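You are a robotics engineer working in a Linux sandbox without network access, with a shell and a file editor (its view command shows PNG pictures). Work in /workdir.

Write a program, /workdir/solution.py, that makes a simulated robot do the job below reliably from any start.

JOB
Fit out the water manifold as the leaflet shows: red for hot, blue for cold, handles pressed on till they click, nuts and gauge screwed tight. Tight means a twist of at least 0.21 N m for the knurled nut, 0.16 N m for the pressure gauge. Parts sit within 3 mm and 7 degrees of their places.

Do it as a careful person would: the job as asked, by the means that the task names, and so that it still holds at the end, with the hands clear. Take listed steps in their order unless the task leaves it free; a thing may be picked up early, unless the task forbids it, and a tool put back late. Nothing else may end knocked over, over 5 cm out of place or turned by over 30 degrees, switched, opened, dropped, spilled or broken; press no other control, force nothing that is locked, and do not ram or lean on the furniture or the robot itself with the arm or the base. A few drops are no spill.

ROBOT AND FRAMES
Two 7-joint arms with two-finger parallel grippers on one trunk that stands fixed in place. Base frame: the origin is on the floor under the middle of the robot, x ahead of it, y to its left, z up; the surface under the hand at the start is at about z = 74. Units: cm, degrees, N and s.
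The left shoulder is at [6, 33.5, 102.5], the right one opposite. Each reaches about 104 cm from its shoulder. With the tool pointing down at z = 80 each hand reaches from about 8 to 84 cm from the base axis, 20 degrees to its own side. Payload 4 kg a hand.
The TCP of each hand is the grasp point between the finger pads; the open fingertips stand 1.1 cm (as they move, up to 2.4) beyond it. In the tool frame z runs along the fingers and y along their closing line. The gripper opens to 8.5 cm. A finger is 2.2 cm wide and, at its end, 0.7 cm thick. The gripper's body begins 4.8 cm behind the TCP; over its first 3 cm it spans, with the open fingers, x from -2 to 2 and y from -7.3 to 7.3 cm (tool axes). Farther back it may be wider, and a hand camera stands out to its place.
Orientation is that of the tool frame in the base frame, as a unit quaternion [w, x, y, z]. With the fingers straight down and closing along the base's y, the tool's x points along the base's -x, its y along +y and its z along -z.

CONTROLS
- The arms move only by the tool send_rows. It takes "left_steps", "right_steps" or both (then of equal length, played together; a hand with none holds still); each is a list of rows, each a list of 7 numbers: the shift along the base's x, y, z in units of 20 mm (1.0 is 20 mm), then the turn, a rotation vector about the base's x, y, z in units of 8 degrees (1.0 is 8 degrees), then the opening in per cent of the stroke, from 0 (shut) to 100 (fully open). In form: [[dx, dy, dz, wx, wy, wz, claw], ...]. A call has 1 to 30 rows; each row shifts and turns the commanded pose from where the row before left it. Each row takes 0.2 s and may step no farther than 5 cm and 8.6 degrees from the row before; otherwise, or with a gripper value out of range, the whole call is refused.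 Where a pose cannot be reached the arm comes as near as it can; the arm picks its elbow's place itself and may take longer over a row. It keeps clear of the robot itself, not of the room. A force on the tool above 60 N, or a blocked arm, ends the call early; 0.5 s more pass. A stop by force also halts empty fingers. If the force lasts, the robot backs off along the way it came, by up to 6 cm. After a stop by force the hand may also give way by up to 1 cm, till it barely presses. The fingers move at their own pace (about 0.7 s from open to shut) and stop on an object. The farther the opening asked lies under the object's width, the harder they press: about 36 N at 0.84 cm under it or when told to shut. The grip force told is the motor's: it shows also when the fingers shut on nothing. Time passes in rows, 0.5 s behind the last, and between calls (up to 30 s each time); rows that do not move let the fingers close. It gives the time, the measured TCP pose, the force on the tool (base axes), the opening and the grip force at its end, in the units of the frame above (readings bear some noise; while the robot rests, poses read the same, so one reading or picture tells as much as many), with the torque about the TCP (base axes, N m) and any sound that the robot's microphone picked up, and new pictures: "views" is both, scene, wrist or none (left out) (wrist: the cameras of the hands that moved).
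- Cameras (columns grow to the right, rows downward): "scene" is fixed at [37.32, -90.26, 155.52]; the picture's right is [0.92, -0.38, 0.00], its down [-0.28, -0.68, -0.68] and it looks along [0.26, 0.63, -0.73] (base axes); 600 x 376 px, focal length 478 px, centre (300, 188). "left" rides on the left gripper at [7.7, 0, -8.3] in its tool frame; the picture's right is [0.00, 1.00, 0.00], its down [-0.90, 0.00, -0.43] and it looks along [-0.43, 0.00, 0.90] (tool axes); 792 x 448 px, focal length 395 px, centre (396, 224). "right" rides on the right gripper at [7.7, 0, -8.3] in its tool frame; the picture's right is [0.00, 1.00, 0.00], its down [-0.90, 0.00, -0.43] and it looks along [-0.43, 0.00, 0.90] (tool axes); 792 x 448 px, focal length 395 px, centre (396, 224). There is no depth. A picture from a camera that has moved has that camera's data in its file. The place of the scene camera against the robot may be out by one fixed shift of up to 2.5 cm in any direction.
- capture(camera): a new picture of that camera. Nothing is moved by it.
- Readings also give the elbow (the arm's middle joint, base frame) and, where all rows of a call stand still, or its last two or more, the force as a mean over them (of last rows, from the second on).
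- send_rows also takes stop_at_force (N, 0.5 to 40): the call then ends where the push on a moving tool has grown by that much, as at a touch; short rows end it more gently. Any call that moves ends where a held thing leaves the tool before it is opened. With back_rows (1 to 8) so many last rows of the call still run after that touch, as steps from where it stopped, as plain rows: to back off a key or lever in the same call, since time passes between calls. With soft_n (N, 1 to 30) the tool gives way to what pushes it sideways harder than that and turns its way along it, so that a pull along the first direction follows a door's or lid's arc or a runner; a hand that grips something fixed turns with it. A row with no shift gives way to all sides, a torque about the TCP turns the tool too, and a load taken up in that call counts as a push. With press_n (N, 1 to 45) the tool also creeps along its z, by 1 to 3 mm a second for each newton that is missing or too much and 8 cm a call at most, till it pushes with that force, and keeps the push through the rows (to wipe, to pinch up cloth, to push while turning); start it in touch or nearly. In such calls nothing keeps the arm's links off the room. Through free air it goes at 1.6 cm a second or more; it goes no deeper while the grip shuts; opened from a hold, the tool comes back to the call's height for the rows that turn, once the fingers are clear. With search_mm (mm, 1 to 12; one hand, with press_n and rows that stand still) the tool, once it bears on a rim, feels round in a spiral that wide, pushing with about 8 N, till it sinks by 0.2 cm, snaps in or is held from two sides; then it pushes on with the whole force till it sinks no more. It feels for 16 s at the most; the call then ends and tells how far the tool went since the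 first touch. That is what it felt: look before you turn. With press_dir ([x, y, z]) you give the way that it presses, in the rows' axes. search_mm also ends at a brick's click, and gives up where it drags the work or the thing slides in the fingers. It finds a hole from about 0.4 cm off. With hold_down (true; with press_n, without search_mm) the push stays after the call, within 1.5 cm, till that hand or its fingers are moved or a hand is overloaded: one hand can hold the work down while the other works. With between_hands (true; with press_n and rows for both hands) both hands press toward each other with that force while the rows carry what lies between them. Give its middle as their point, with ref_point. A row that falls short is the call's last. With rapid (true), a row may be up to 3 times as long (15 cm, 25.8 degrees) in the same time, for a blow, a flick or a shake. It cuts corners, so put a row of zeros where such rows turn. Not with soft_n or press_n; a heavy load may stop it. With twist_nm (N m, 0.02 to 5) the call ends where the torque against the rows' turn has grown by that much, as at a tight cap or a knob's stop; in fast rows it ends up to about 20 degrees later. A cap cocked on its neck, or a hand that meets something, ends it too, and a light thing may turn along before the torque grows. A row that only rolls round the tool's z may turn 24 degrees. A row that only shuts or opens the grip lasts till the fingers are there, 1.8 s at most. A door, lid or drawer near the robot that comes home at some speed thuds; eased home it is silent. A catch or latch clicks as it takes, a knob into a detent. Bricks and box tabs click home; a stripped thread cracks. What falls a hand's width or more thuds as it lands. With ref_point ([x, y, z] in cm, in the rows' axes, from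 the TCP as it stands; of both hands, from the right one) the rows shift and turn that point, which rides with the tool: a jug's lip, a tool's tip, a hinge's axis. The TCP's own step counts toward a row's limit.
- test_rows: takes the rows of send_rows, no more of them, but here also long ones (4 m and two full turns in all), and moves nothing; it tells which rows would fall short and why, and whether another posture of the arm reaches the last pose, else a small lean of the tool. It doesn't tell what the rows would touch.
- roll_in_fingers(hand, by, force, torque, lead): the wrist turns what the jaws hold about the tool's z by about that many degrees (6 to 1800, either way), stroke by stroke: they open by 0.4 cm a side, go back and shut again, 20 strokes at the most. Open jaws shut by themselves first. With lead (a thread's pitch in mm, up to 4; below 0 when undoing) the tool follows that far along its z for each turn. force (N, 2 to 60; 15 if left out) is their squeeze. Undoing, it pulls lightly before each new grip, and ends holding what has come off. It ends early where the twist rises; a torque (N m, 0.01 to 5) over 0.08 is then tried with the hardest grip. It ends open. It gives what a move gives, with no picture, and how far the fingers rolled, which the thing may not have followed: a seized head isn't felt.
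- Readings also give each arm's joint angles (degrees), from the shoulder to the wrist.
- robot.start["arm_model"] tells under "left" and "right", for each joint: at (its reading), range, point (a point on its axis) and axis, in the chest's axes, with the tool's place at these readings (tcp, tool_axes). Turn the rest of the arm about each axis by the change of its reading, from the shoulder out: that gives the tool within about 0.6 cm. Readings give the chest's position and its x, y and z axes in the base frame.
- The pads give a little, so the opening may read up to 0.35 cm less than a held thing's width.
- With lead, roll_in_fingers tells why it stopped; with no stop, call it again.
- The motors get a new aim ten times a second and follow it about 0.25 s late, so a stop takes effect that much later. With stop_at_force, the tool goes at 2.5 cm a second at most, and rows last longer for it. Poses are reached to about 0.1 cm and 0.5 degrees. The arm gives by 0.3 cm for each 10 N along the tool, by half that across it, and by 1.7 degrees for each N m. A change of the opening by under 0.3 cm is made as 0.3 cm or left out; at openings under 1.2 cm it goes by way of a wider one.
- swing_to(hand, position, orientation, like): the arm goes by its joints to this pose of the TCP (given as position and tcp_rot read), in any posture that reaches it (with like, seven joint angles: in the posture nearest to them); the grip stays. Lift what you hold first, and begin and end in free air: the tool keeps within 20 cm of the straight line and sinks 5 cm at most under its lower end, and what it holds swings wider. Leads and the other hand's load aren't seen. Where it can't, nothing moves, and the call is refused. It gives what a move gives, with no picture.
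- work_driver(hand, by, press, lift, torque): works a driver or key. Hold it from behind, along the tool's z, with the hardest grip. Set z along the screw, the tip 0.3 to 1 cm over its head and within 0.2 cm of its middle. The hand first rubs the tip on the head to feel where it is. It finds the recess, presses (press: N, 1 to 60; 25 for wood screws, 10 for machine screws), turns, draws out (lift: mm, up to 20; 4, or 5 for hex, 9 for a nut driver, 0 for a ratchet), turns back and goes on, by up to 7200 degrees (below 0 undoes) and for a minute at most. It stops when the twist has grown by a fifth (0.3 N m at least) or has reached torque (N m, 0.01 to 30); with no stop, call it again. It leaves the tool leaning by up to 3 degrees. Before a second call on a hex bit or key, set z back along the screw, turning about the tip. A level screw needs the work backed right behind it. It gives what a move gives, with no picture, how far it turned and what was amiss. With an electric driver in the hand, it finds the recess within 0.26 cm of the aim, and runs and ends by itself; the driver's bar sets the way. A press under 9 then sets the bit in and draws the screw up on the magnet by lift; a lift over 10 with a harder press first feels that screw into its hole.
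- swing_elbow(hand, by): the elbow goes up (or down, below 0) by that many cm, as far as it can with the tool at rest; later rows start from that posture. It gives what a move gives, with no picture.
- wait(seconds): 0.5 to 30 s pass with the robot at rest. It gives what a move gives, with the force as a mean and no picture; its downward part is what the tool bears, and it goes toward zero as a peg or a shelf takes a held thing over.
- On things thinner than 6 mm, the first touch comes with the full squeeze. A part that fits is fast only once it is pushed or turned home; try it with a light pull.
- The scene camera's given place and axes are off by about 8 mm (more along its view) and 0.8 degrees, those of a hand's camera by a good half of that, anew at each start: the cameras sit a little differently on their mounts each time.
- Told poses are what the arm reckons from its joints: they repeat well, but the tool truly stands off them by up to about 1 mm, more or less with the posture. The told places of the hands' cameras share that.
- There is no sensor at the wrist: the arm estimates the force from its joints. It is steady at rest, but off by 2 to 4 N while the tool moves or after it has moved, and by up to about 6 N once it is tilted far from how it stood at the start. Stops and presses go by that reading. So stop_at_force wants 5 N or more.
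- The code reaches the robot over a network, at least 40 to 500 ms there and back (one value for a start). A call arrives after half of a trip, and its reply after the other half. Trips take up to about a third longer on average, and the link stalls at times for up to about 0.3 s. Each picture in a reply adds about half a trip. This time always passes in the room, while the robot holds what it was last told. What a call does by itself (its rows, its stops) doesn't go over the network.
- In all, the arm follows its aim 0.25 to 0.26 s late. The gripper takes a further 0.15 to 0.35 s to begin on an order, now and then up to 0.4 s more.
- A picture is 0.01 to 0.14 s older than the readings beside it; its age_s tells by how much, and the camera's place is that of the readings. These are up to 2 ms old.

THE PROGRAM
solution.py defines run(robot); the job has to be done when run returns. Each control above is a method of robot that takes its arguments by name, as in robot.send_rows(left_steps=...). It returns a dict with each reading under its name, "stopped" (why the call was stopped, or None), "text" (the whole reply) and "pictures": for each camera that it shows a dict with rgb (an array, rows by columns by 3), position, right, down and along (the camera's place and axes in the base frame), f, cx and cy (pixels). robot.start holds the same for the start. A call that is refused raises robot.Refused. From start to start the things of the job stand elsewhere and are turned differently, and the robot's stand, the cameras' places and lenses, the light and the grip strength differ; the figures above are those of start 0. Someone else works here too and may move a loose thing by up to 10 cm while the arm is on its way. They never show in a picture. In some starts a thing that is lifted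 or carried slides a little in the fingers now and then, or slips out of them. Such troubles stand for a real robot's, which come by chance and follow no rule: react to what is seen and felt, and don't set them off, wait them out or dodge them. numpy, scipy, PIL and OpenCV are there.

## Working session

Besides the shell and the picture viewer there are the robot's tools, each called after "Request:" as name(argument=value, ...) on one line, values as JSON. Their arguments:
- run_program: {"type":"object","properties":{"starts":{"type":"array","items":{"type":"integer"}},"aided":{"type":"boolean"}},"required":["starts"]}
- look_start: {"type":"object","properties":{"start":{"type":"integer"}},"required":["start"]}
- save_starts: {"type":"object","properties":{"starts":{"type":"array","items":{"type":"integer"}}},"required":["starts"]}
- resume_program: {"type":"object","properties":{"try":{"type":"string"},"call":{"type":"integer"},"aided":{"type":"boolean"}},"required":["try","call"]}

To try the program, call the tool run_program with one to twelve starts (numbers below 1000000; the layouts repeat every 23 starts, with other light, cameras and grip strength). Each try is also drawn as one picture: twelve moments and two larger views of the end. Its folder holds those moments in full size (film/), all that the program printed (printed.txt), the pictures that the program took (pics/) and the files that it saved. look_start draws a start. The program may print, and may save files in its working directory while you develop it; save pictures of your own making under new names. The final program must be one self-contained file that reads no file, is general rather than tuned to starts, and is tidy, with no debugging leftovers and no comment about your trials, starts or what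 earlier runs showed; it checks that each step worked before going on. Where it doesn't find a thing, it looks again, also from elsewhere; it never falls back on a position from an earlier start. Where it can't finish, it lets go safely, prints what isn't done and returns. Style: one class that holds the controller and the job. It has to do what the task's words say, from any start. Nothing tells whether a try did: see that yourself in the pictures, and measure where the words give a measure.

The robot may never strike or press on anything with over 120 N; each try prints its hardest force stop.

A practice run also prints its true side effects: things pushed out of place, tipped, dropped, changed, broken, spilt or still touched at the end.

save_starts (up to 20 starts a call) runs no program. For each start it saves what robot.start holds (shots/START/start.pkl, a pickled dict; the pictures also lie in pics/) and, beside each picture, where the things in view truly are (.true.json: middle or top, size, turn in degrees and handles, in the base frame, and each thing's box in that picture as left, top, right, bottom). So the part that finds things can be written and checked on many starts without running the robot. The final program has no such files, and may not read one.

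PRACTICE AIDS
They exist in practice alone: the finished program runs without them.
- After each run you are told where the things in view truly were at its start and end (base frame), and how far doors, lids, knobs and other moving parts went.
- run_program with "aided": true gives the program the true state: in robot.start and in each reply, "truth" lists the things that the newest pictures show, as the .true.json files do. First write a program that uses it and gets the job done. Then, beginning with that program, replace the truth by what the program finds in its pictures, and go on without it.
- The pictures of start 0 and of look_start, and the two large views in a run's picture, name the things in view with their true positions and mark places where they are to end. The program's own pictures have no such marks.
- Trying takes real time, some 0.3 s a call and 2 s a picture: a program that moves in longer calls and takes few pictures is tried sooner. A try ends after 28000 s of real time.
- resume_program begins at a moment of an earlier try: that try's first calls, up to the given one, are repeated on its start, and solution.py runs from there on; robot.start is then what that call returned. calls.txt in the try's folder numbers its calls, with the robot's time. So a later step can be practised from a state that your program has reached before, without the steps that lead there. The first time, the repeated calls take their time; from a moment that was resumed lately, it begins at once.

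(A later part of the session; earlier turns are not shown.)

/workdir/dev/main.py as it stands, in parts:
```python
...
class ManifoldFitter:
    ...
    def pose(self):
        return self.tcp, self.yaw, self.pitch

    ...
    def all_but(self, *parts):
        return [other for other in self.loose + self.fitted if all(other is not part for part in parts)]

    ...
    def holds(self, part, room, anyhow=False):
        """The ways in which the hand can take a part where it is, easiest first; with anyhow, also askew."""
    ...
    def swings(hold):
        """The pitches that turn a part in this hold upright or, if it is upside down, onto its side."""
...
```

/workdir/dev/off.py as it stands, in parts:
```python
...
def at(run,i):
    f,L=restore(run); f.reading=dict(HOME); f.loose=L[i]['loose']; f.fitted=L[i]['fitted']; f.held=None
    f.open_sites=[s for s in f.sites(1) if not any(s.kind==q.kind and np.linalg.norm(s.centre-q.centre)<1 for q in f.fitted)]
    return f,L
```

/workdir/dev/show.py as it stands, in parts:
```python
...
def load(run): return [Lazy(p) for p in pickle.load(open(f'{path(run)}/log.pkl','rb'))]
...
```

View /workdir/tmp/v.png

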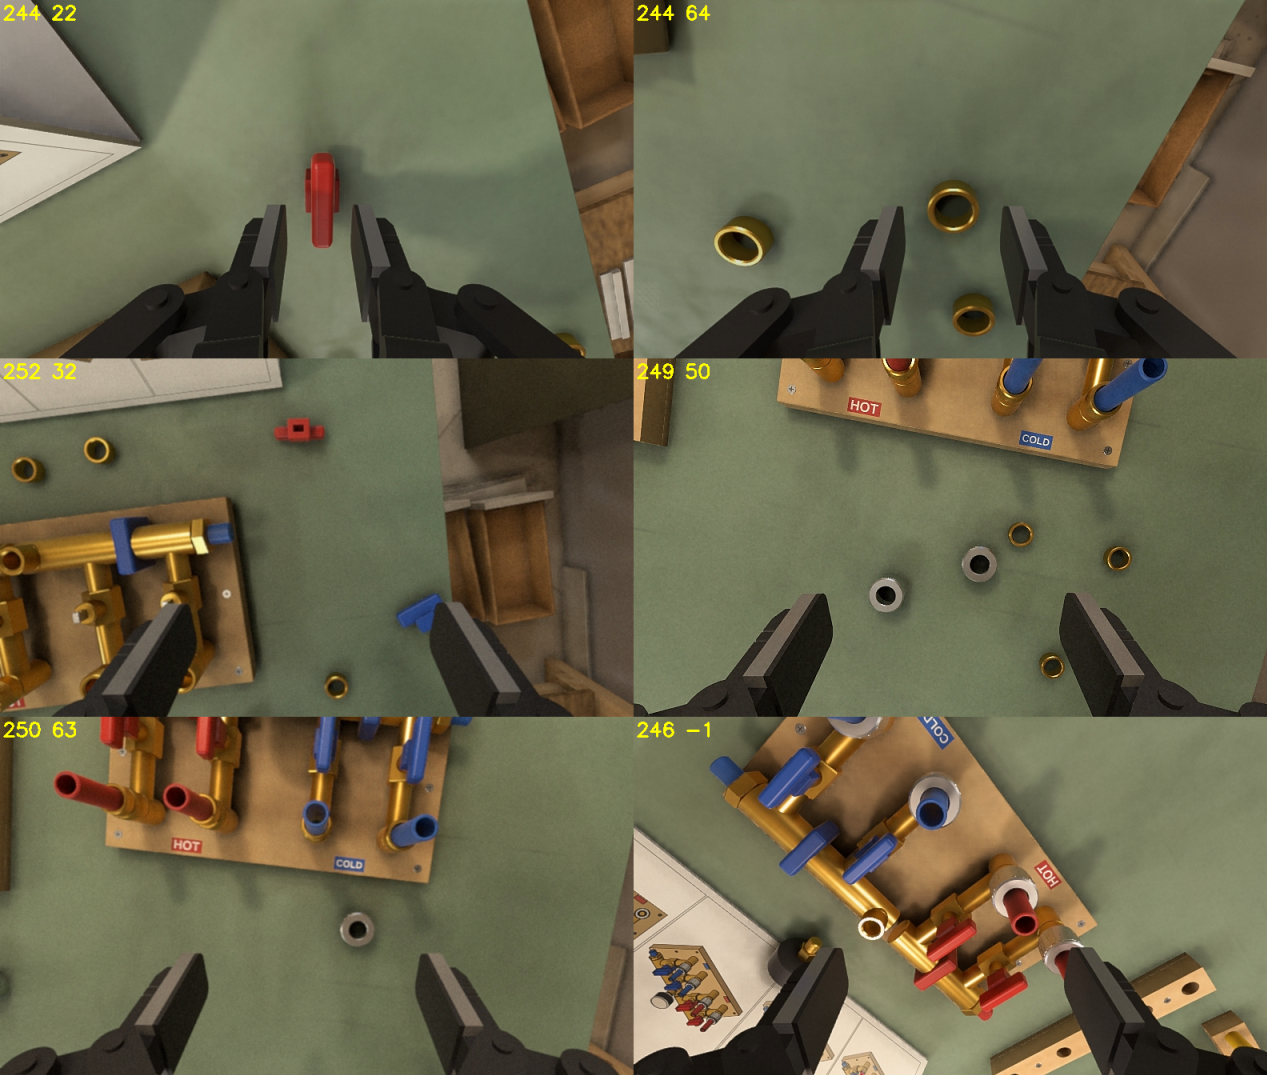

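```bash
cd /workdir; python - <<'E'
import pickle,glob,numpy as np
np.set_printoptions(suppress=True,precision=1)
for d in sorted(glob.glob('runs/02[23]_*')+glob.glob('runs/019_*')):
    C=pickle.load(open(d+'/calls.pkl','rb'))
    for i,c in enumerate(C):
        st=c.get('stopped') or ''
        oor=[k for k in c if 'out of reach' in k]
        if oor or ('60' in st or 'blocked' in st or 'overload' in st):
            print(d[5:],i,c['tag'],np.array(C[i-1].get('right_position',0)),'->',np.array(c['right_position']),np.round(c['right_joint angles']).astype(int).tolist(),st[:60],[(k[6:40],str(c[k])[:110]) for k in oor])
E
cat > tmp/d1.py <<'E'
exec(open('dev/off.py').read())
f,L=at('023_start252',34)
site=f.open_sites[0]; p=[q for q in f.loose if q.kind=='handle' and q.colour=='red'][0]
room=f.room(f.all_but(p)); H=f.holds(p,room); print(len(H),[(h.pose[1:],h.width,h.lean,f.swings(h)) for h in H[:3]], sorted({(round(h.pose[1]),h.pose[2]) for h in H if h.width>2}))
E
python tmp/d1.py
```

```text
019_start0 14 pick [ 64.2 -27.9  93. ] -> [ 64.2 -28.   93.1] [18, 44, 27, 66, -19, 75, -122]  [('hand out of reach, approached as f', 'row 1')]
019_start0 28 pick [ 71.3 -54.4  79.7] -> [ 71.3 -54.5  79.7] [-45, 79, -15, 42, -43, 78, 116]  [('hand out of reach, approached as f', 'row 1')]
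019_start0 37 put_on [ 72.2 -52.8  78.8] -> [ 72.2 -52.8  78.8] [-7, 69, 35, 40, -34, 78, -1]  [('hand out of reach, approached as f', 'row 1')]
019_start0 46 pick [ 68.3 -17.8  89.8] -> [ 68.4 -17.8  89.8] [23, 54, 25, 51, -20, 79, -3]  [('hand out of reach, approached as f', 'row 1')]
019_start0 58 pick [ 51.3 -39.8  78.4] -> [ 51.4 -39.9  78.3] [6, 40, 19, 106, -17, 34, -38]  [('hand out of reach, approached as f', 'row 1')]
019_start0 72 pick [ 51.1 -36.3  79.8] -> [ 51.1 -36.3  79.9] [29, 62, 8, 85, 40, 76, -148]  [('hand out of reach, approached as f', 'row 1')]
019_start0 81 put_on [ 50.8 -38.1  79. ] -> [ 50.8 -38.1  79. ] [-12, 39, -8, 105, 9, 36, -11]  [('hand out of reach, approached as f', 'row 1')]
019_start0 104 pick [ 71.  -54.7  79.8] -> [ 71.  -54.7  79.9] [-46, 78, -18, 42, -40, 77, 116]  [('hand out of reach, approached as f', 'row 1')]
019_start0 112 put_on [ 72.  -53.1  79.1] -> [ 72.  -53.   79.1] [-12, 67, 17, 39, -16, 75, -7]  [('hand out of reach, approached as f', 'row 1')]
019_start0 135 look_around [ 72.9 -52.3  78.6] -> [ 72.9 -52.4  78.6] [5, 63, 18, 60, 19, 52, -88]  [('hand out of reach, approached as f', 'row 1')]
019_start13 14 pick [ 59.4 -17.8  93. ] -> [ 59.5 -17.8  93.1] [23, 39, 13, 73, -8, 69, -140]  [('hand out of reach, approached as f', 'row 1')]
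019_start13 26 pick [ 45.9 -37.5  80.1] -> [ 45.9 -37.5  80. ] [-46, 52, -13, 105, -40, 56, -31]  [('hand out of reach, approached as f', 'row 1')]
019_start13 72 pick [ 64.6 -46.4  79.9] -> [ 64.7 -46.4  79.9] [-41, 76, -14, 48, -38, 87, 127]  [('hand out of reach, approached as f', 'row 1')]
019_start13 80 put_on [ 65.  -44.4  79. ] -> [ 65.  -44.5  79. ] [-7, 54, 8, 70, -8, 56, 6]  [('hand out of reach, approached as f', 'row 1')]
019_start13 116 pick [ 65.9 -45.5  80. ] -> [ 65.9 -45.4  79.9] [-38, 76, -11, 47, -41, 87, 127]  [('hand out of reach, approached as f', 'row 1')]
019_start13 126 put_on [ 66.3 -43.4  79.2] -> [ 66.3 -43.4  79. ] [-4, 55, 12, 68, -12, 58, 6]  [('hand out of reach, approached as f', 'row 1')]
019_start13 144 set_down [ 58.7 -36.8  77.7] -> [ 58.7 -36.9  77.7] [2, 47, 10, 89, -10, 45, -81]  [('hand out of reach, approached as f', 'row 1')]
019_start13 159 set_down [ 58.3 -41.7  77.7] -> [ 58.3 -41.7  77.7] [-31, 48, -12, 128, 26, -38, -171]  [('hand out of reach, approached as f', 'row 1')]
019_start13 167 pick [ 66.9 -46.4  79.9] -> [ 66.9 -46.3  79.9] [-38, 79, -12, 40, -39, 90, 124]  [('hand out of reach, approached as f', 'row 1')]
019_start13 177 put_on [ 67.3 -44.2  78.8] -> [ 67.3 -44.2  78.9] [0, 58, 24, 64, -22, 62, 13]  [('hand out of reach, approached as f', 'row 1')]
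019_start13 182 look_around [ 62.  -36.4  93.5] -> [ 62.  -36.5  93.5] [20, 34, 23, 86, 6, 52, -64]  [('hand out of reach, approached as f', 'row 1')]
019_start13 185 look_everywhere [ 61.8 -28.1  93.5] -> [ 61.8 -28.   93.5] [-20, 36, -25, 84, -4, 52, 64]  [('hand out of reach, approached as f', 'row 1')]
019_start13 199 look_around [ 59.5 -18.3  93. ] -> [ 59.4 -18.4  93. ] [28, 39, 24, 74, -16, 70, -134]  [('hand out of reach, approached as f', 'row 1')]
019_start18 14 pick [ 59.5 -13.8  93. ] -> [ 59.5 -13.8  93. ] [32, 41, 25, 70, -17, 72, -138]  [('hand out of reach, approached as f', 'row 1')]
019_start18 23 set_down [ 82.2 -43.   77.7] -> [ 82.2 -43.   77.6] [-28, 64, -28, 81, -42, -3, -104]  [('hand out of reach, approached as f', 'row 1')]
019_start18 31 pick [ 74.3 -44.4  79.9] -> [ 74.3 -44.4  79.9] [-37, 73, -14, 55, -49, 66, 119]  [('hand out of reach, approached as f', 'row 1')]
019_start18 34 look_around [ 75.4 -42.7  80. ] -> [ 75.4 -42.7  80.1] [-3, 69, 21, 34, -19, 79, -16]  [('hand out of reach, approached as f', 'row 1')]
019_start18 36 look_around [ 72.6 -46.6  93.6] -> [ 72.6 -46.6  93.6] [4, 50, 20, 54, 3, 67, -61]  [('hand out of reach, approached as f', 'row 1')]
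019_start21 14 look_around [ 59.6 -13.3  93.1] -> [ 59.5 -13.2  93.2] [32, 42, 23, 69, -16, 72, -139]  [('hand out of reach, approached as f', 'row 1')]
019_start21 18 look_around [65.5 -9.6 93.6] -> [65.5 -9.6 93.6] [6, 45, -14, 65, -8, 62, 66]  [('hand out of reach, approached as f', 'row 1')]
019_start21 20 look_around [69.2  5.7 93.5] -> [69.2  5.7 93.6] [42, 61, 15, 30, 4, 79, -58]  [('hand out of reach, approached as f', 'row 1')]
019_start21 37 pick [ 42.  -13.7  79.7] -> [ 42.  -13.7  79.7] [-1, 64, -6, 80, -31, 84, 153]  [('hand out of reach, approached as f', 'row 1')]
019_start21 46 put_on [ 40.4 -12.3  78.9] -> [ 40.5 -12.2  78.9] [46, 36, 21, 115, -23, 32, 40]  [('hand out of reach, approached as f', 'row 1')]
019_start21 54 pick [63.6 -2.7 89.7] -> [63.6 -2.7 89.7] [32, 55, 11, 46, -9, 80, -24]  [('hand out of reach, approached as f', 'row 1')]
019_start21 80 pick [ 74.3 -42.   79.6] -> [ 74.3 -41.9  79.5] [-36, 72, -14, 59, -52, 64, 121]  [('hand out of reach, approached as f', 'row 1')]
019_start21 90 put_on [ 75.2 -40.1  78.8] -> [ 75.3 -40.1  78.8] [1, 70, 27, 36, -26, 78, -14]  [('hand out of reach, approached as f', 'row 1')]
019_start21 110 pick [ 68.  -39.7  79.5] -> [ 68.1 -39.6  79.5] [-36, 76, -17, 51, -38, 80, 124]  [('hand out of reach, approached as f', 'row 1')]
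019_start21 120 put_on [ 68.3 -37.7  78.7] -> [ 68.3 -37.8  78.8] [-3, 57, 4, 63, -5, 60, -2]  [('hand out of reach, approached as f', 'row 1')]
019_start21 139 pick [ 68.2 -39.7  79.7] -> [ 68.2 -39.7  79.6] [-31, 74, -4, 51, -50, 84, 128]  [('hand out of reach, approached as f', 'row 1')]
019_start21 148 put_on [ 68.5 -37.6  78.8] -> [ 68.6 -37.6  78.8] [1, 57, 12, 63, -11, 61, 1]  [('hand out of reach, approached as f', 'row 1')]
019_start21 169 look_around [39.7 15.6 82.2] -> [39.7 15.6 82.1] [33, 45, -14, 97, -39, 28, 93]  [('hand out of reach, approached as f', 'row 1')]
019_start21 171 look_around [42.4 12.2 93.7] -> [42.4 12.2 93.7] [72, 36, 19, 81, 8, 55, -66]  [('hand out of reach, approached as f', 'row 1')]
019_start21 174 pick [35.6 16.9 93.6] -> [35.5 16.9 93.6] [40, 37, -16, 80, -10, 56, 68]  [('hand out of reach, approached as f', 'row 1')]
019_start21 1113  [ 59.7 -13.5  93. ] -> [ 59.7 -13.5  93.1] [32, 42, 23, 69, -16, 72, -138]  [('hand out of reach, approached as f', 'row 1')]
019_start4 14 pick [ 59.8 -23.3  93. ] -> [ 59.9 -23.3  92.9] [17, 38, 12, 75, -8, 68, -134]  [('hand out of reach, approached as f', 'row 1')]
019_start4 40 pick [ 72.8 -46.4  80. ] -> [ 72.8 -46.4  80. ] [-40, 73, -14, 56, -49, 68, 121]  [('hand out of reach, approached as f', 'row 1')]
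019_start4 48 put_on [ 73.8 -44.8  79. ] -> [ 73.8 -44.8  79.1] [-3, 68, 25, 40, -23, 76, -12]  [('hand out of reach, approached as f', 'row 1')]
019_start4 74 set_down [ 46.5 -47.4  77.7] -> [ 46.5 -47.4  77.7] [46, 61, 52, 130, -38, -3, 132]  [('hand out of reach, approached as f', 'row 1')]
019_start4 88 put_on [ 58.4 -50.6  79. ] -> [ 58.5 -50.6  79. ] [-8, 49, 19, 83, -19, 51, 22]  [('hand out of reach, approached as f', 'row 1')]
019_start4 110 pick [ 49.  -48.3  79.9] -> [ 49.  -48.3  79.9] [18, 64, 18, 80, 30, 77, -141]  [('hand out of reach, approached as f', 'row 1')]
019_start4 120 put_on [ 48.  -50.   78.9] -> [ 48.  -50.   78.9] [-29, 40, -10, 104, 11, 37, -17]  [('hand out of reach, approached as f', 'row 1')]
019_start4 151 set_down [ 73.5 -49.8  77.7] -> [ 73.6 -49.8  77.8] [13, 77, 18, 46, 38, 71, -114]  [('hand out of reach, approached as f', 'row 1')]
019_start4 157 pick [ 58.  -52.4  79.9] -> [ 58.  -52.4  79.9] [-45, 67, -9, 60, -33, 83, -47]  [('hand out of reach, approached as f', 'row 1')]
019_start4 1075  [ 59.5 -23.4  93. ] -> [ 59.5 -23.4  93. ] [24, 38, 25, 76, -17, 69, -127]  [('hand out of reach, approached as f', 'row 1')]
019_start8 14 pick [ 70.  -28.2  93. ] -> [ 70.  -28.2  93.1] [10, 52, 17, 47, -14, 82, -128]  [('hand out of reach, approached as f', 'row 1')]
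019_start8 29 pick [ 52.3 -35.6  79.9] -> [ 52.3 -35.6  79.9] [32, 63, 14, 81, 35, 76, -143]  [('hand out of reach, approached as f', 'row 1')]
019_start8 37 put_on [ 52.  -37.5  79.1] -> [ 51.9 -37.5  79.1] [-16, 41, -16, 102, 17, 39, -21]  [('hand out of reach, approached as f', 'row 1')]
019_start8 48 look_around [ 64.4 -48.8  79.4] -> [ 64.4 -48.8  79.4] [-50, 53, -30, 110, 44, -14, -175]  [('hand out of reach, approached as f', 'row 1')]
019_start8 50 look_around [ 62.7 -52.   93.7] -> [ 62.7 -52.   93.7] [-19, 39, -17, 76, 33, 62, -82]  [('hand out of reach, approached as f', 'row 1')]
019_start8 52 look_around [ 58.5 -46.6  93.6] -> [ 58.5 -46.6  93.6] [-26, 26, -16, 99, 12, 36, -10]  [('hand out of reach, approached as f', 'row 1')]
019_start8 54 pick [ 64.6 -43.9  93.5] -> [ 64.6 -43.8  93.6] [-29, 39, -16, 76, -9, 57, 67]  [('hand out of reach, approached as f', 'row 1')]
019_start8 70 pick [ 58.5 -54.8  80. ] -> [ 58.5 -54.8  80. ] [7, 73, 16, 54, 33, 87, -130]  [('hand out of reach, approached as f', 'row 1')]
019_start8 80 put_on [ 57.4 -56.5  78.9] -> [ 57.4 -56.5  78.9] [-32, 51, -14, 79, 14, 52, -16]  [('hand out of reach, approached as f', 'row 1')]
019_start8 103 pick [ 56.1 -29.6  79.9] -> [ 56.1 -29.6  79.9] [-30, 67, -14, 73, -35, 78, 139]  [('hand out of reach, approached as f', 'row 1')]
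019_start8 112 put_on [ 55.8 -27.8  79. ] -> [ 55.8 -27.8  79. ] [13, 44, 11, 94, -11, 44, 12]  [('hand out of reach, approached as f', 'row 1')]
019_start8 147 pick [ 56.1 -37.3  79.9] -> [ 56.1 -37.3  79.9] [28, 66, 13, 74, 37, 78, -140]  [('hand out of reach, approached as f', 'row 1')]
019_start8 155 put_on [ 55.7 -39.1  79. ] -> [ 55.7 -39.2  79. ] [-19, 45, -19, 94, 20, 44, -21]  [('hand out of reach, approached as f', 'row 1')]
019_start8 176 pick [ 55.9 -27.   82.3] -> [ 55.9 -27.   82.3] [37, 55, 8, 86, 42, 68, -138]  [('hand out of reach, approached as f', 'row 1')]
019_start8 183 put_on [ 56.1 -28.5  78.5] -> [ 56.1 -28.5  78.5] [-23, 60, -9, 80, -34, 68, -42]  [('hand out of reach, approached as f', 'row 1')]
019_start8 618 pick [ 61.7 -16.9  93.5] -> [ 61.6 -16.9  93.5] [1, 36, -9, 80, -15, 56, 72]  [('hand out of reach, approached as f', 'row 1')]
019_start8 924 pick [ 55.9 -21.6  79.5] -> [ 56.  -21.6  79.5] [-22, 65, -12, 80, -43, 71, 141]  [('hand out of reach, approached as f', 'row 1')]
019_start8 1107  [ 69.5 -28.5  93.1] -> [ 69.5 -28.6  93. ] [10, 51, 18, 49, -14, 82, -127]  [('hand out of reach, approached as f', 'row 1')]
022_start230 14 pick [ 64.7 -28.8  93. ] -> [ 64.7 -28.8  93. ] [15, 44, 23, 64, -17, 75, -123]  [('hand out of reach, approached as f', 'row 1')]
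022_start230 28 pick [ 71.2 -54.5  79.9] -> [ 71.3 -54.4  79.9] [-51, 82, -39, 42, -19, 73, 108]  [('hand out of reach, approached as f', 'row 1')]
022_start230 57 pick [ 51.3 -40.   78.5] -> [ 51.3 -40.   78.5] [9, 40, 24, 107, -22, 35, -33]  [('hand out of reach, approached as f', 'row 1')]
022_start230 72 pick [ 51.  -36.5  80. ] -> [ 51.1 -36.6  79.9] [34, 62, 17, 86, 34, 72, -143]  [('hand out of reach, approached as f', 'row 1')]
022_start230 82 put_on [ 50.7 -38.6  78.9] -> [ 50.7 -38.6  78.9] [-18, 40, -16, 104, 17, 37, -18]  [('hand out of reach, approached as f', 'row 1')]
022_start230 105 pick [ 71.3 -54.5  79.8] -> [ 71.3 -54.4  79.9] [-40, 77, 1, 43, -58, 83, 121]  [('hand out of reach, approached as f', 'row 1')]
022_start230 113 put_on [ 72.2 -52.8  78.9] -> [ 72.3 -52.8  79.1] [-11, 68, 19, 39, -18, 75, -6]  [('hand out of reach, approached as f', 'row 1')]
022_start230 134 look_around [ 72.8 -52.4  79.4] -> [ 72.9 -52.4  79.3] [-1, 62, 5, 60, 34, 55, -96]  [('hand out of reach, approached as f', 'row 1')]
022_start230 137 look_around [ 66.1 -50.8  93.7] -> [ 66.1 -50.7  93.6] [-30, 37, -24, 81, 22, 45, -16]  [('hand out of reach, approached as f', 'row 1')]
022_start230 139 pick [ 72.3 -48.1  93.6] -> [ 72.3 -48.1  93.6] [-26, 51, -14, 52, -8, 69, 65]  [('hand out of reach, approached as f', 'row 1')]
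022_start230 148 set_down [ 72.5 -54.6  77.3] -> [ 72.5 -54.7  77.5] [-40, 76, -4, 46, -52, 73, 118]  [('hand out of reach, approached as f', 'row 1')]
022_start230 153 look_around [ 63.4 -54.   93.6] -> [ 63.4 -54.   93.6] [-7, 40, 8, 73, 15, 59, -70]  [('hand out of reach, approached as f', 'row 1')]
022_start230 156 pick [ 65.6 -46.   93.6] -> [ 65.6 -46.   93.6] [-33, 42, -22, 73, -4, 58, 64]  [('hand out of reach, approached as f', 'row 1')]
022_start230 165 set_down [ 70.3 -53.8  77.5] -> [ 70.3 -53.8  77.5] [-40, 76, -3, 47, -51, 77, 121]  [('hand out of reach, approached as f', 'row 1')]
022_start230 171 pick [ 51.  -40.2  79.9] -> [ 51.1 -40.2  79.9] [27, 56, 15, 92, 34, 63, 40]  [('hand out of reach, approached as f', 'row 1')]
022_start230 592 end [ 64.5 -28.4  93. ] -> [ 64.6 -28.5  93. ] [15, 44, 23, 64, -16, 75, -124]  [('hand out of reach, approached as f', 'row 1')]
022_start231 14 look_around [ 59.  -23.4  92.9] -> [ 59.  -23.4  93. ] [24, 38, 26, 78, -17, 68, -127]  [('hand out of reach, approached as f', 'row 1')]
022_start231 42 pick [ 73.3 -50.6  80. ] -> [ 73.3 -50.6  80. ] [-42, 77, -17, 45, -43, 73, 116]  [('hand out of reach, approached as f', 'row 1')]
022_start231 52 put_on [ 74.3 -49.   79. ] -> [ 74.3 -49.   79. ] [-10, 70, 15, 34, -15, 77, -11]  [('hand out of reach, approached as f', 'row 1')]
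022_start231 74 pick [ 73.8 -49.5  79.5] -> [ 73.8 -49.5  79.6] [1, 55, 18, 74, -3, 32, -30]  [('hand out of reach, approached as f', 'row 1')]
022_start231 82 set_down [ 72.8 -51.2  77.5] -> [ 72.9 -51.2  77.5] [-42, 72, -14, 60, -49, 59, 119]  [('hand out of reach, approached as f', 'row 1')]
022_start231 88 pick [ 46.1 -27.1  80.1] -> [ 46.1 -27.2  80.1] [44, 57, 18, 90, 22, 71, 37]  [('hand out of reach, approached as f', 'row 1')]
022_start231 129 pick [ 72.8 -51.8  80. ] -> [ 72.8 -51.7  80. ] [-42, 77, -13, 45, -46, 75, 117]  [('hand out of reach, approached as f', 'row 1')]
022_start231 139 put_on [ 73.7 -50.1  79. ] -> [ 73.7 -50.1  79. ] [-10, 69, 18, 35, -18, 77, -10]  [('hand out of reach, approached as f', 'row 1')]
022_start231 169 set_down [ 45.2 -48.9  77.7] -> [ 45.3 -48.9  77.7] [43, 59, 49, 132, -38, -7, 135]  [('hand out of reach, approached as f', 'row 1')]
022_start231 185 put_on [ 73.7 -50.1  79. ] -> [ 73.8 -50.1  79. ] [-9, 70, 21, 34, -20, 78, -8]  [('hand out of reach, approached as f', 'row 1')]
022_start231 380 look_around [ 48.4 -40.5  93.6] -> [ 48.3 -40.5  93.6] [7, 18, 6, 110, 23, 45, -82]  [('hand out of reach, approached as f', 'row 1')]
022_start231 383 pick [ 48.8 -32.1  93.5] -> [ 48.8 -32.1  93.5] [-12, 18, 0, 111, -26, 46, 86]  [('hand out of reach, approached as f', 'row 1')]
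022_start231 638 end [ 59.5 -23.4  92.9] -> [ 59.6 -23.4  92.9] [21, 38, 19, 76, -12, 68, -131]  [('hand out of reach, approached as f', 'row 1')]
022_start232 14 pick [ 59.  -23.5  93. ] -> [ 59.  -23.5  93. ] [24, 38, 25, 77, -16, 69, -128]  [('hand out of reach, approached as f', 'row 1')]
< truncated lines 103-833 >
...93.6] [5, 49, 25, 57, -2, 66, -59]  [('hand out of reach, approached as f', 'row 1')]
023_start257 120 look_around [ 58.7 -49.1  84.5] -> [ 58.7 -49.2  84.5] [26, 42, 44, 116, 129, -4, 5]  [('hand out of reach, approached as f', 'row 1')]
023_start257 122 look_around [ 55.4 -52.4  93.4] -> [ 55.4 -52.5  93.4] [20, 90, 133, 94, 92, -114, -176]  [('hand out of reach, approached as f', 'row 1 (row 1: joint 7 at its end (1 is at the shoulder); short by 0.4 cm and 7.0 degrees)')]
023_start257 123 look_everywhere [ 55.4 -52.5  93.4] -> [ 55.4 -52.4  93.4] [22, 87, 128, 94, 95, -110, -176]  [('hand out of reach, approached as f', 'row 1')]
023_start257 135 look_everywhere [ 59.5 -23.6  93. ] -> [ 59.4 -23.5  93. ] [44, 77, 113, 77, 99, -114, -176]  [('hand out of reach, approached as f', 'row 9 (row 9: joint 7 at its end (1 is at the shoulder); short by 0.0 cm and 6.0 degrees)')]
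023_start257 136 look_everywhere [ 59.4 -23.5  93. ] -> [ 59.4 -23.5  93. ] [43, 79, 116, 77, 96, -118, -175]  [('hand out of reach, approached as f', 'row 1 (row 1: joint 6, 7 at its end (1 is at the shoulder); short by 0.0 cm and 6.0 degrees)')]
023_start257 137 pick [ 59.4 -23.5  93. ] -> [ 59.4 -23.5  93. ] [43, 79, 116, 77, 96, -118, -175]  [('hand out of reach, approached as f', 'row 1')]
023_start257 146 set_down [ 64.  -51.6  78.2] -> [ 64.  -51.6  78.3] [-9, 56, 19, 69, 161, -58, -118]  [('hand out of reach, approached as f', 'row 1')]
023_start257 152 pick [ 57.9 -50.7  79.1] -> [ 58.  -50.8  79.1] [-16, 48, 5, 83, 175, -49, -137]  [('hand out of reach, approached as f', 'row 1')]
023_start257 155 pick [ 56.9 -51.5  79.3] -> [ 56.9 -51.5  79.3] [-8, 80, 74, 44, 108, -117, -175]  [('hand out of reach, approached as f', 'row 1 (row 1: joint 6, 7 at its end (1 is at the shoulder); short by 0.6 cm and 8.0 degrees)')]
023_start257 157 recover [ 56.9 -51.5  79.3] -> [ 56.7 -51.5  80.2] [-7, 80, 74, 45, 109, -117, -175]  [('hand out of reach, approached as f', 'row 1 (row 1: joint 6, 7 at its end (1 is at the shoulder); short by 1.1 cm and 2.0 degrees)')]
023_start257 158 recover [ 56.7 -51.5  80.2] -> [ 56.5 -51.4  81.4] [-7, 79, 75, 45, 110, -118, -175]  [('hand out of reach, approached as f', 'row 1 (row 1: joint 6, 7 at its end (1 is at the shoulder); short by 1.3 cm and 1.0 degrees)')]
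023_start257 163 pick [ 56.2 -46.9  93.5] -> [ 56.2 -46.9  93.5] [-33, 30, -9, 93, -18, 51, 76]  [('hand out of reach, approached as f', 'row 1')]
023_start257 178 pick [ 72.8 -46.4  80. ] -> [ 72.8 -46.3  79.9] [-37, 72, -6, 57, -56, 70, 123]  [('hand out of reach, approached as f', 'row 1')]
023_start257 188 put_on [ 73.7 -44.6  79. ] -> [ 73.8 -44.6  79. ] [-5, 67, 18, 41, -17, 74, -15]  [('hand out of reach, approached as f', 'row 1')]
023_start257 210 look_around [ 48.3 -47.8  83.9] -> [ 48.3 -47.9  83.9] [11, 54, 9, 84, 33, 77, -142]  [('hand out of reach, approached as f', 'row 1')]
023_start257 213 look_around [ 41.2 -45.5  93.5] -> [ 41.2 -45.5  93.5] [-58, 9, -43, 127, 16, 27, -15]  [('hand out of reach, approached as f', 'row 1')]
023_start257 215 pick [ 47.5 -43.1  93.6] -> [ 47.5 -43.2  93.6] [-51, 22, -31, 110, -10, 43, 71]  [('hand out of reach, approached as f', 'row 1')]
023_start257 257 pick [ 73.6 -49.4  80. ] -> [ 73.6 -49.4  79.9] [-39, 76, -10, 48, -51, 74, 119]  [('hand out of reach, approached as f', 'row 1')]
023_start257 267 put_on [ 74.5 -47.7  78.7] -> [ 74.6 -47.8  78.8] [-7, 70, 21, 33, -21, 78, -12]  [('hand out of reach, approached as f', 'row 1')]
023_start257 374 look_around [ 55.8 -32.   93.6] -> [ 55.8 -31.9  93.5] [32, 27, 29, 99, 6, 46, -64]  [('hand out of reach, approached as f', 'row 1')]
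023_start257 418 look_around [ 52.8 -39.   93.7] -> [ 52.8 -39.   93.7] [20, 24, 22, 104, 13, 46, -70]  [('hand out of reach, approached as f', 'row 1')]
023_start257 421 pick [ 53.  -30.6  93.6] -> [ 53.  -30.6  93.6] [-21, 25, -16, 102, -16, 47, 75]  [('hand out of reach, approached as f', 'row 1')]
023_start257 544 end [ 59.5 -23.5  92.9] -> [ 59.5 -23.5  93. ] [20, 38, 19, 76, -12, 68, -130]  [('hand out of reach, approached as f', 'row 1')]
023_start261 14 pick [ 69.3 -28.3  93. ] -> [ 69.3 -28.3  93. ] [11, 51, 18, 50, -14, 81, -127]  [('hand out of reach, approached as f', 'row 1')]
023_start261 26 look_around [ 50.6 -38.2  84.3] -> [ 50.7 -38.2  84.3] [21, 43, 8, 99, 36, 59, -134]  [('hand out of reach, approached as f', 'row 1')]
023_start261 29 look_around [ 43.4 -37.5  93.6] -> [ 43.4 -37.5  93.6] [-46, 9, -44, 127, 16, 27, -16]  [('hand out of reach, approached as f', 'row 1')]
023_start261 31 pick [ 49.  -33.9  93.6] -> [ 49.  -33.9  93.5] [-31, 20, -21, 110, -16, 44, 76]  [('hand out of reach, approached as f', 'row 1')]
023_start261 46 pick [ 55.2 -34.1  79.9] -> [ 55.3 -34.1  79.9] [32, 66, 14, 73, 35, 80, -141]  [('hand out of reach, approached as f', 'row 1')]
023_start261 57 look_around [ 73.3 -17.7  91.8] -> [ 73.4 -17.7  91.8] [12, 64, -6, 22, 6, 94, -14]  [('hand out of reach, approached as f', 'row 1')]
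023_start261 61 pick [ 70.2 -14.1  93.6] -> [ 70.2 -14.1  93.6] [8, 48, 0, 56, -19, 68, 71]  [('hand out of reach, approached as f', 'row 1')]
023_start261 74 look_around [ 62.7 -50.7  84.7] -> [ 62.8 -50.7  84.7] [-9, 46, 22, 80, -30, 54, -110]  [('hand out of reach, approached as f', 'row 1')]
023_start261 78 pick [ 61.8 -46.1  93.6] -> [ 61.8 -46.1  93.5] [-30, 36, -11, 82, -14, 55, 72]  [('hand out of reach, approached as f', 'row 1')]
023_start261 89 look_around [ 59.9 -52.7  84.8] -> [ 59.9 -52.7  84.8] [-11, 50, 12, 66, -1, 70, -129]  [('hand out of reach, approached as f', 'row 1')]
023_start261 93 pick [ 59.2 -48.   93.5] -> [ 59.2 -48.   93.5] [-40, 35, -24, 86, -5, 52, 64]  [('hand out of reach, approached as f', 'row 1')]
023_start261 106 pick [ 59.6 -54.   79.9] -> [ 59.7 -54.   79.9] [9, 76, 22, 49, 28, 89, -127]  [('hand out of reach, approached as f', 'row 1')]
023_start261 116 put_on [ 58.7 -55.8  79. ] -> [ 58.7 -55.8  79. ] [-32, 52, -16, 77, 16, 54, -18]  [('hand out of reach, approached as f', 'row 1')]
023_start261 153 pick [ 69.5 -28.5  93. ] -> [ 69.6 -28.3  93.2] [13, 51, 24, 50, -18, 82, -125]  [('hand out of reach, approached as f', 'row 1')]
023_start261 169 pick [ 56.  -29.6  79.9] -> [ 56.  -29.6  80. ] [-25, 66, -6, 73, -42, 82, 143]  [('hand out of reach, approached as f', 'row 1')]
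023_start261 181 look_around [ 73.3 -32.7  91.8] -> [ 73.3 -32.7  91.9] [7, 59, 26, 36, -23, 88, 8]  [('hand out of reach, approached as f', 'row 1')]
023_start261 183 look_around [ 71.1 -36.8  93.6] -> [ 71.2 -36.8  93.6] [17, 46, 25, 63, -1, 63, -59]  [('hand out of reach, approached as f', 'row 1')]
023_start261 186 pick [ 71.  -28.4  93.5] -> [ 71.  -28.4  93.6] [-14, 47, -20, 62, -3, 63, 63]  [('hand out of reach, approached as f', 'row 1')]
023_start261 212 pick [ 56.1 -30.7  79.9] -> [ 56.1 -30.8  79.9] [29, 68, 4, 66, 40, 88, -143]  [('hand out of reach, approached as f', 'row 1')]
023_start261 222 put_on [ 55.8 -32.8  78.8] -> [ 55.8 -32.8  78.8] [-9, 44, -15, 94, 16, 43, -23]  [('hand out of reach, approached as f', 'row 1')]
023_start261 260 pick [ 53.7 -37.1  93.5] -> [ 53.7 -37.1  93.5] [-35, 27, -26, 101, -9, 46, 68]  [('hand out of reach, approached as f', 'row 1')]
023_start261 275 pick [ 56.  -40.3  79.8] -> [ 56.1 -40.3  79.9] [21, 64, 5, 77, 45, 78, -144]  [('hand out of reach, approached as f', 'row 1')]
023_start261 284 put_on [ 55.8 -42.2  79. ] -> [ 55.7 -42.3  79. ] [-23, 46, -20, 92, 20, 46, -16]  [('hand out of reach, approached as f', 'row 1')]
023_start261 306 pick [ 55.8 -26.9  82.2] -> [ 55.8 -26.9  82.2] [44, 56, 20, 87, 34, 63, -131]  [('hand out of reach, approached as f', 'row 1')]
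023_start261 315 put_on [ 56.1 -28.5  78.4] -> [ 56.1 -28.4  78.5] [-20, 59, -4, 80, -38, 70, -40]  [('hand out of reach, approached as f', 'row 1')]
023_start261 377 in_place [ 78.  -28.5  89.1] -> [ 77.9 -28.6  89.7] [3, 75, -19, 2, 18, 101, 39]  [('hand out of reach, approached as f', 'row 1 (row 1: joint 4 at its end (1 is at the shoulder); short by 0.6 cm and 2.0 degrees)')]
023_start261 560 look_everywhere [ 69.4 -28.4  93. ] -> [ 69.5 -28.4  93. ] [13, 51, 24, 49, -19, 82, -125]  [('hand out of reach, approached as f', 'row 1')]
023_start261 574 end [ 69.5 -28.4  93. ] -> [ 69.5 -28.4  93.1] [13, 52, 24, 49, -18, 82, -125]  [('hand out of reach, approached as f', 'row 1')]
023_start266 14 pick [ 59.2 -18.3  93. ] -> [ 59.2 -18.3  93. ] [29, 39, 25, 74, -16, 70, -134]  [('hand out of reach, approached as f', 'row 1')]
023_start266 22 set_down [ 47.7 -35.3  78.7] -> [ 47.8 -35.3  78.7] [32, 59, 11, 92, 35, 69, -149]  [('hand out of reach, approached as f', 'row 1')]
023_start266 28 pick [ 45.9 -37.8  80. ] -> [ 45.9 -37.8  80. ] [-49, 52, -16, 105, -38, 55, -33]  [('hand out of reach, approached as f', 'row 1')]
023_start266 50 pick [ 69.8 -37.9  93.6] -> [ 69.8 -37.9  93.6] [-20, 45, -16, 65, -7, 62, 65]  [('hand out of reach, approached as f', 'row 1')]
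023_start266 63 look_around [ 49.4 -48.5  93.5] -> [ 49.4 -48.5  93.5] [2, 22, 14, 106, 19, 45, -77]  [('hand out of reach, approached as f', 'row 1')]
023_start266 66 pick [ 51.3 -40.4  93.6] -> [ 51.3 -40.4  93.6] [-41, 24, -27, 104, -10, 45, 70]  [('hand out of reach, approached as f', 'row 1')]
023_start266 92 pick [ 63.9 -47.2  79.9] -> [ 64.  -47.1  79.9] [-38, 75, -2, 49, -48, 91, 131]  [('hand out of reach, approached as f', 'row 1')]
023_start266 100 put_on [ 64.2 -45.   79.1] -> [ 64.2 -45.1  79.1] [-4, 53, 16, 72, -16, 56, 11]  [('hand out of reach, approached as f', 'row 1')]
023_start266 133 pick [ 65.8 -45.4  79.9] -> [ 65.9 -45.4  80. ] [-37, 76, -7, 47, -44, 88, 128]  [('hand out of reach, approached as f', 'row 1')]
023_start266 146 look_around [ 64.1 -28.4  91.9] -> [ 64.1 -28.4  92. ] [12, 43, 16, 67, -11, 71, 0]  [('hand out of reach, approached as f', 'row 1')]
023_start266 148 look_around [ 62.3 -32.8  93.6] -> [ 62.3 -32.8  93.5] [19, 34, 15, 85, 12, 53, -69]  [('hand out of reach, approached as f', 'row 1')]
023_start266 151 pick [ 61.6 -24.4  93.7] -> [ 61.6 -24.5  93.6] [-15, 36, -22, 84, -6, 53, 66]  [('hand out of reach, approached as f', 'row 1')]
023_start266 197 pick [ 67.  -46.6  79.9] -> [ 66.9 -46.6  79.9] [-28, 79, 24, 40, 108, -102, -49]  [('hand out of reach, approached as f', 'row 1')]
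023_start266 205 put_on [ 67.2 -44.7  79. ] -> [ 67.2 -44.7  79. ] [-2, 57, 21, 64, 160, -62, -167]  [('hand out of reach, approached as f', 'row 1')]
023_start266 216 pick [ 63.3 -29.4  89.8] -> [ 63.3 -29.5  89.8] [18, 45, 28, 71, 159, -70, -169]  [('hand out of reach, approached as f', 'row 1')]
023_start266 225 put_on [ 76.  -14.1  79.8] -> [ 76.  -14.   79.9] [33, 74, 63, 44, 120, -77, -175]  [('hand out of reach, approached as f', 'row 1')]
023_start266 235 screw [ 68.  -18.6  84.6] -> [ 68.  -18.6  84.6] [39, 79, 97, 58, 96, -101, -176]  [('hand out of reach, approached as f', 'row 19 (row 19: joint 7 at its end (1 is at the shoulder); short by 0.0 cm and 7.0 degrees)')]
023_start266 242 screw [ 68.  -18.6  84.5] -> [ 68.  -18.6  84.5] [40, 79, 96, 59, 97, -100, -176]  [('hand out of reach, approached as f', 'row 19 (row 19: joint 7 at its end (1 is at the shoulder); short by 0.2 cm and 8.0 degrees)')]
023_start266 247 screw [ 68.  -18.6  84.5] -> [ 68.  -18.6  84.5] [39, 83, 106, 59, 87, -107, -176]  [('hand out of reach, approached as f', 'row 19 (row 19: joint 7 at its end (1 is at the shoulder); short by 0.1 cm and 7.0 degrees)')]
023_start266 253 screw [ 68.  -18.5  84.5] -> [ 68.1 -18.6  84.4] [39, 83, 105, 59, 88, -106, -176]  [('hand out of reach, approached as f', 'row 19 (row 19: joint 7 at its end (1 is at the shoulder); short by 0.2 cm and 8.0 degrees)')]
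023_start266 258 screw [ 68.  -18.5  84.4] -> [ 68.1 -18.6  84.3] [39, 81, 100, 58, 93, -103, -176]  [('hand out of reach, approached as f', 'row 19 (row 19: joint 7 at its end (1 is at the shoulder); short by 0.0 cm and 7.0 degrees)')]
023_start266 274 screw [ 68.  -18.6  84.3] -> [ 68.  -18.6  84.2] [38, 84, 107, 59, 86, -107, -175]  [('hand out of reach, approached as f', 'row 19 (row 19: joint 7 at its end (1 is at the shoulder); short by 0.2 cm and 8.0 degrees)')]
023_start266 289 screw [ 68.  -18.5  84.2] -> [ 68.1 -18.6  84.2] [39, 80, 98, 58, 94, -102, -175]  [('hand out of reach, approached as f', 'row 19 (row 19: joint 7 at its end (1 is at the shoulder); short by 0.0 cm and 7.0 degrees)')]
023_start266 299 pick [ 68.  -18.6  90.2] -> [ 68.  -18.6  90.2] [23, 53, 25, 53, 160, -78, -143]  [('hand out of reach, approached as f', 'row 1')]
023_start266 306 put_on [50.5  8.6 85. ] -> [50.5  8.6 85. ] [52, 51, 20, 65, 163, -67, -167]  [('hand out of reach, approached as f', 'row 1')]
023_start266 313 pick [57.6 -7.8 90.6] -> [57.6 -7.8 90.6] [54, 54, 63, 72, 133, -81, -175]  [('hand out of reach, approached as f', 'row 1')]
023_start266 314 pick [57.6 -7.8 90.6] -> [58.7 -0.8 88.3] [58, 81, 109, 61, 90, -111, -175]  [('hand out of reach, approached as f', 'row 2 (row 2: joint 7 at its end (1 is at the shoulder); short by 1.3 cm and 0.0 degrees)')]
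023_start266 316 recover [58.7 -0.8 88.3] -> [58.5 -0.7 90.2] [57, 81, 113, 60, 87, -114, -176]  [('hand out of reach, approached as f', 'row 2 (row 2: joint 7 at its end (1 is at the shoulder); short by 2.1 cm and 1.0 degrees)')]
023_start266 317 recover [58.5 -0.7 90.2] -> [58.4 -0.9 92.7] [56, 80, 116, 59, 85, -117, -175]  [('hand out of reach, approached as f', 'row 2 (row 2: joint 6, 7 at its end (1 is at the shoulder); short by 2.5 cm and 0.0 degrees)')]
023_start266 322 pick [54.7  1.6 93.6] -> [54.6  1.6 93.6] [21, 39, -10, 76, -14, 58, 71]  [('hand out of reach, approached as f', 'row 1')]
023_start266 382 look_around [ 64.2 -27.9  93.6] -> [ 64.2 -28.   93.7] [21, 36, 12, 80, 13, 56, -69]  [('hand out of reach, approached as f', 'row 1')]
023_start266 385 pick [ 62.7 -19.6  93.6] -> [ 62.7 -19.6  93.7] [-4, 37, -13, 79, -12, 56, 70]  [('hand out of reach, approached as f', 'row 1')]
023_start266 443 pick [ 57.5 -29.3  89.4] -> [ 57.5 -29.3  89.4] [9, 36, 9, 85, -6, 60, -44]  [('hand out of reach, approached as f', 'row 1')]
023_start266 496 pick [60.   4.1 93.6] -> [60.   4.1 93.5] [20, 47, -12, 60, -10, 64, 67]  [('hand out of reach, approached as f', 'row 1')]
023_start266 518 end [ 59.5 -18.5  93. ] -> [ 59.5 -18.5  93. ] [21, 38, 11, 73, -7, 69, -139]  [('hand out of reach, approached as f', 'row 1')]
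27 [((np.float64(174.78838452146468), -8), np.float64(4.400000001273087), np.float64(179.9999999482011), [np.float64(-77.0000000517989), np.float64(76.9999999482011)]), ((np.float64(174.78838452146465), -12), np.float64(4.400000001273087), np.float64(179.9999999482011), [np.float64(-77.0000000517989), np.float64(76.9999999482011)]), ((np.float64(174.78838452146468), -16), np.float64(4.400000001273087), np.float64(179.9999999482011), [np.float64(-77.0000000517989), np.float64(76.9999999482011)])] [(-5, 45), (175, -24), (175, -16), (175, -12), (175, -8)]
```

```bash
cd /workdir; ls; ls dev tmp | head -100; wc -l dev/main.py
```

```text
dev
pics
runs
shots
solution.py
start0
tmp
dev:
base.py
base2.py
calls.py
d1.py
d2.py
d3.py
e1.py
e2.py
e3.py
e4.py
e5.py
e6.py
e7.py
e8.py
e9.py
edgefit.py
ev.py
fin.py
main.py
main_v1.py
off.py
show.py

tmp:
a1.py
a2.py
a3.py
a4.py
a5.py
a6.py
a7.py
a8.py
a9.py
b1.py
c1.py
c2.py
c3.py
c4.py
c5.py
c6.py
c7.py
c8.py
c9.py
chroma.py
d1.py
d2.py
d3.py
fit0.pkl
m0.png
m1.png
m2.png
m3.png
mk.py
mont.py
ov.py
sol_keep.py
state_010_start1.pkl
state_010_start14.pkl
state_010_start8.pkl
state_013_start1.pkl
state_016_start0.pkl
state_016_start10.pkl
state_016_start11.pkl
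state_016_start14.pkl
state_016_start2.pkl
state_016_start3.pkl
state_016_start4.pkl
state_016_start5.pkl
state_016_start6.pkl
state_016_start7.pkl
state_016_start8.pkl
state_016_start9.pkl
state_018_start12.pkl
state_018_start13.pkl
state_018_start15.pkl
state_018_start16.pkl
state_018_start17.pkl
state_018_start18.pkl
state_018_start19.pkl
state_018_start20.pkl
state_018_start21.pkl
state_018_start22.pkl
t1.py
t2.py
t3.py
t4.py
t5.py
t6.py
t7.py
t8.py
tr.py
tri.py
v.png
v2.png
z.png
1503 dev/main.py
```

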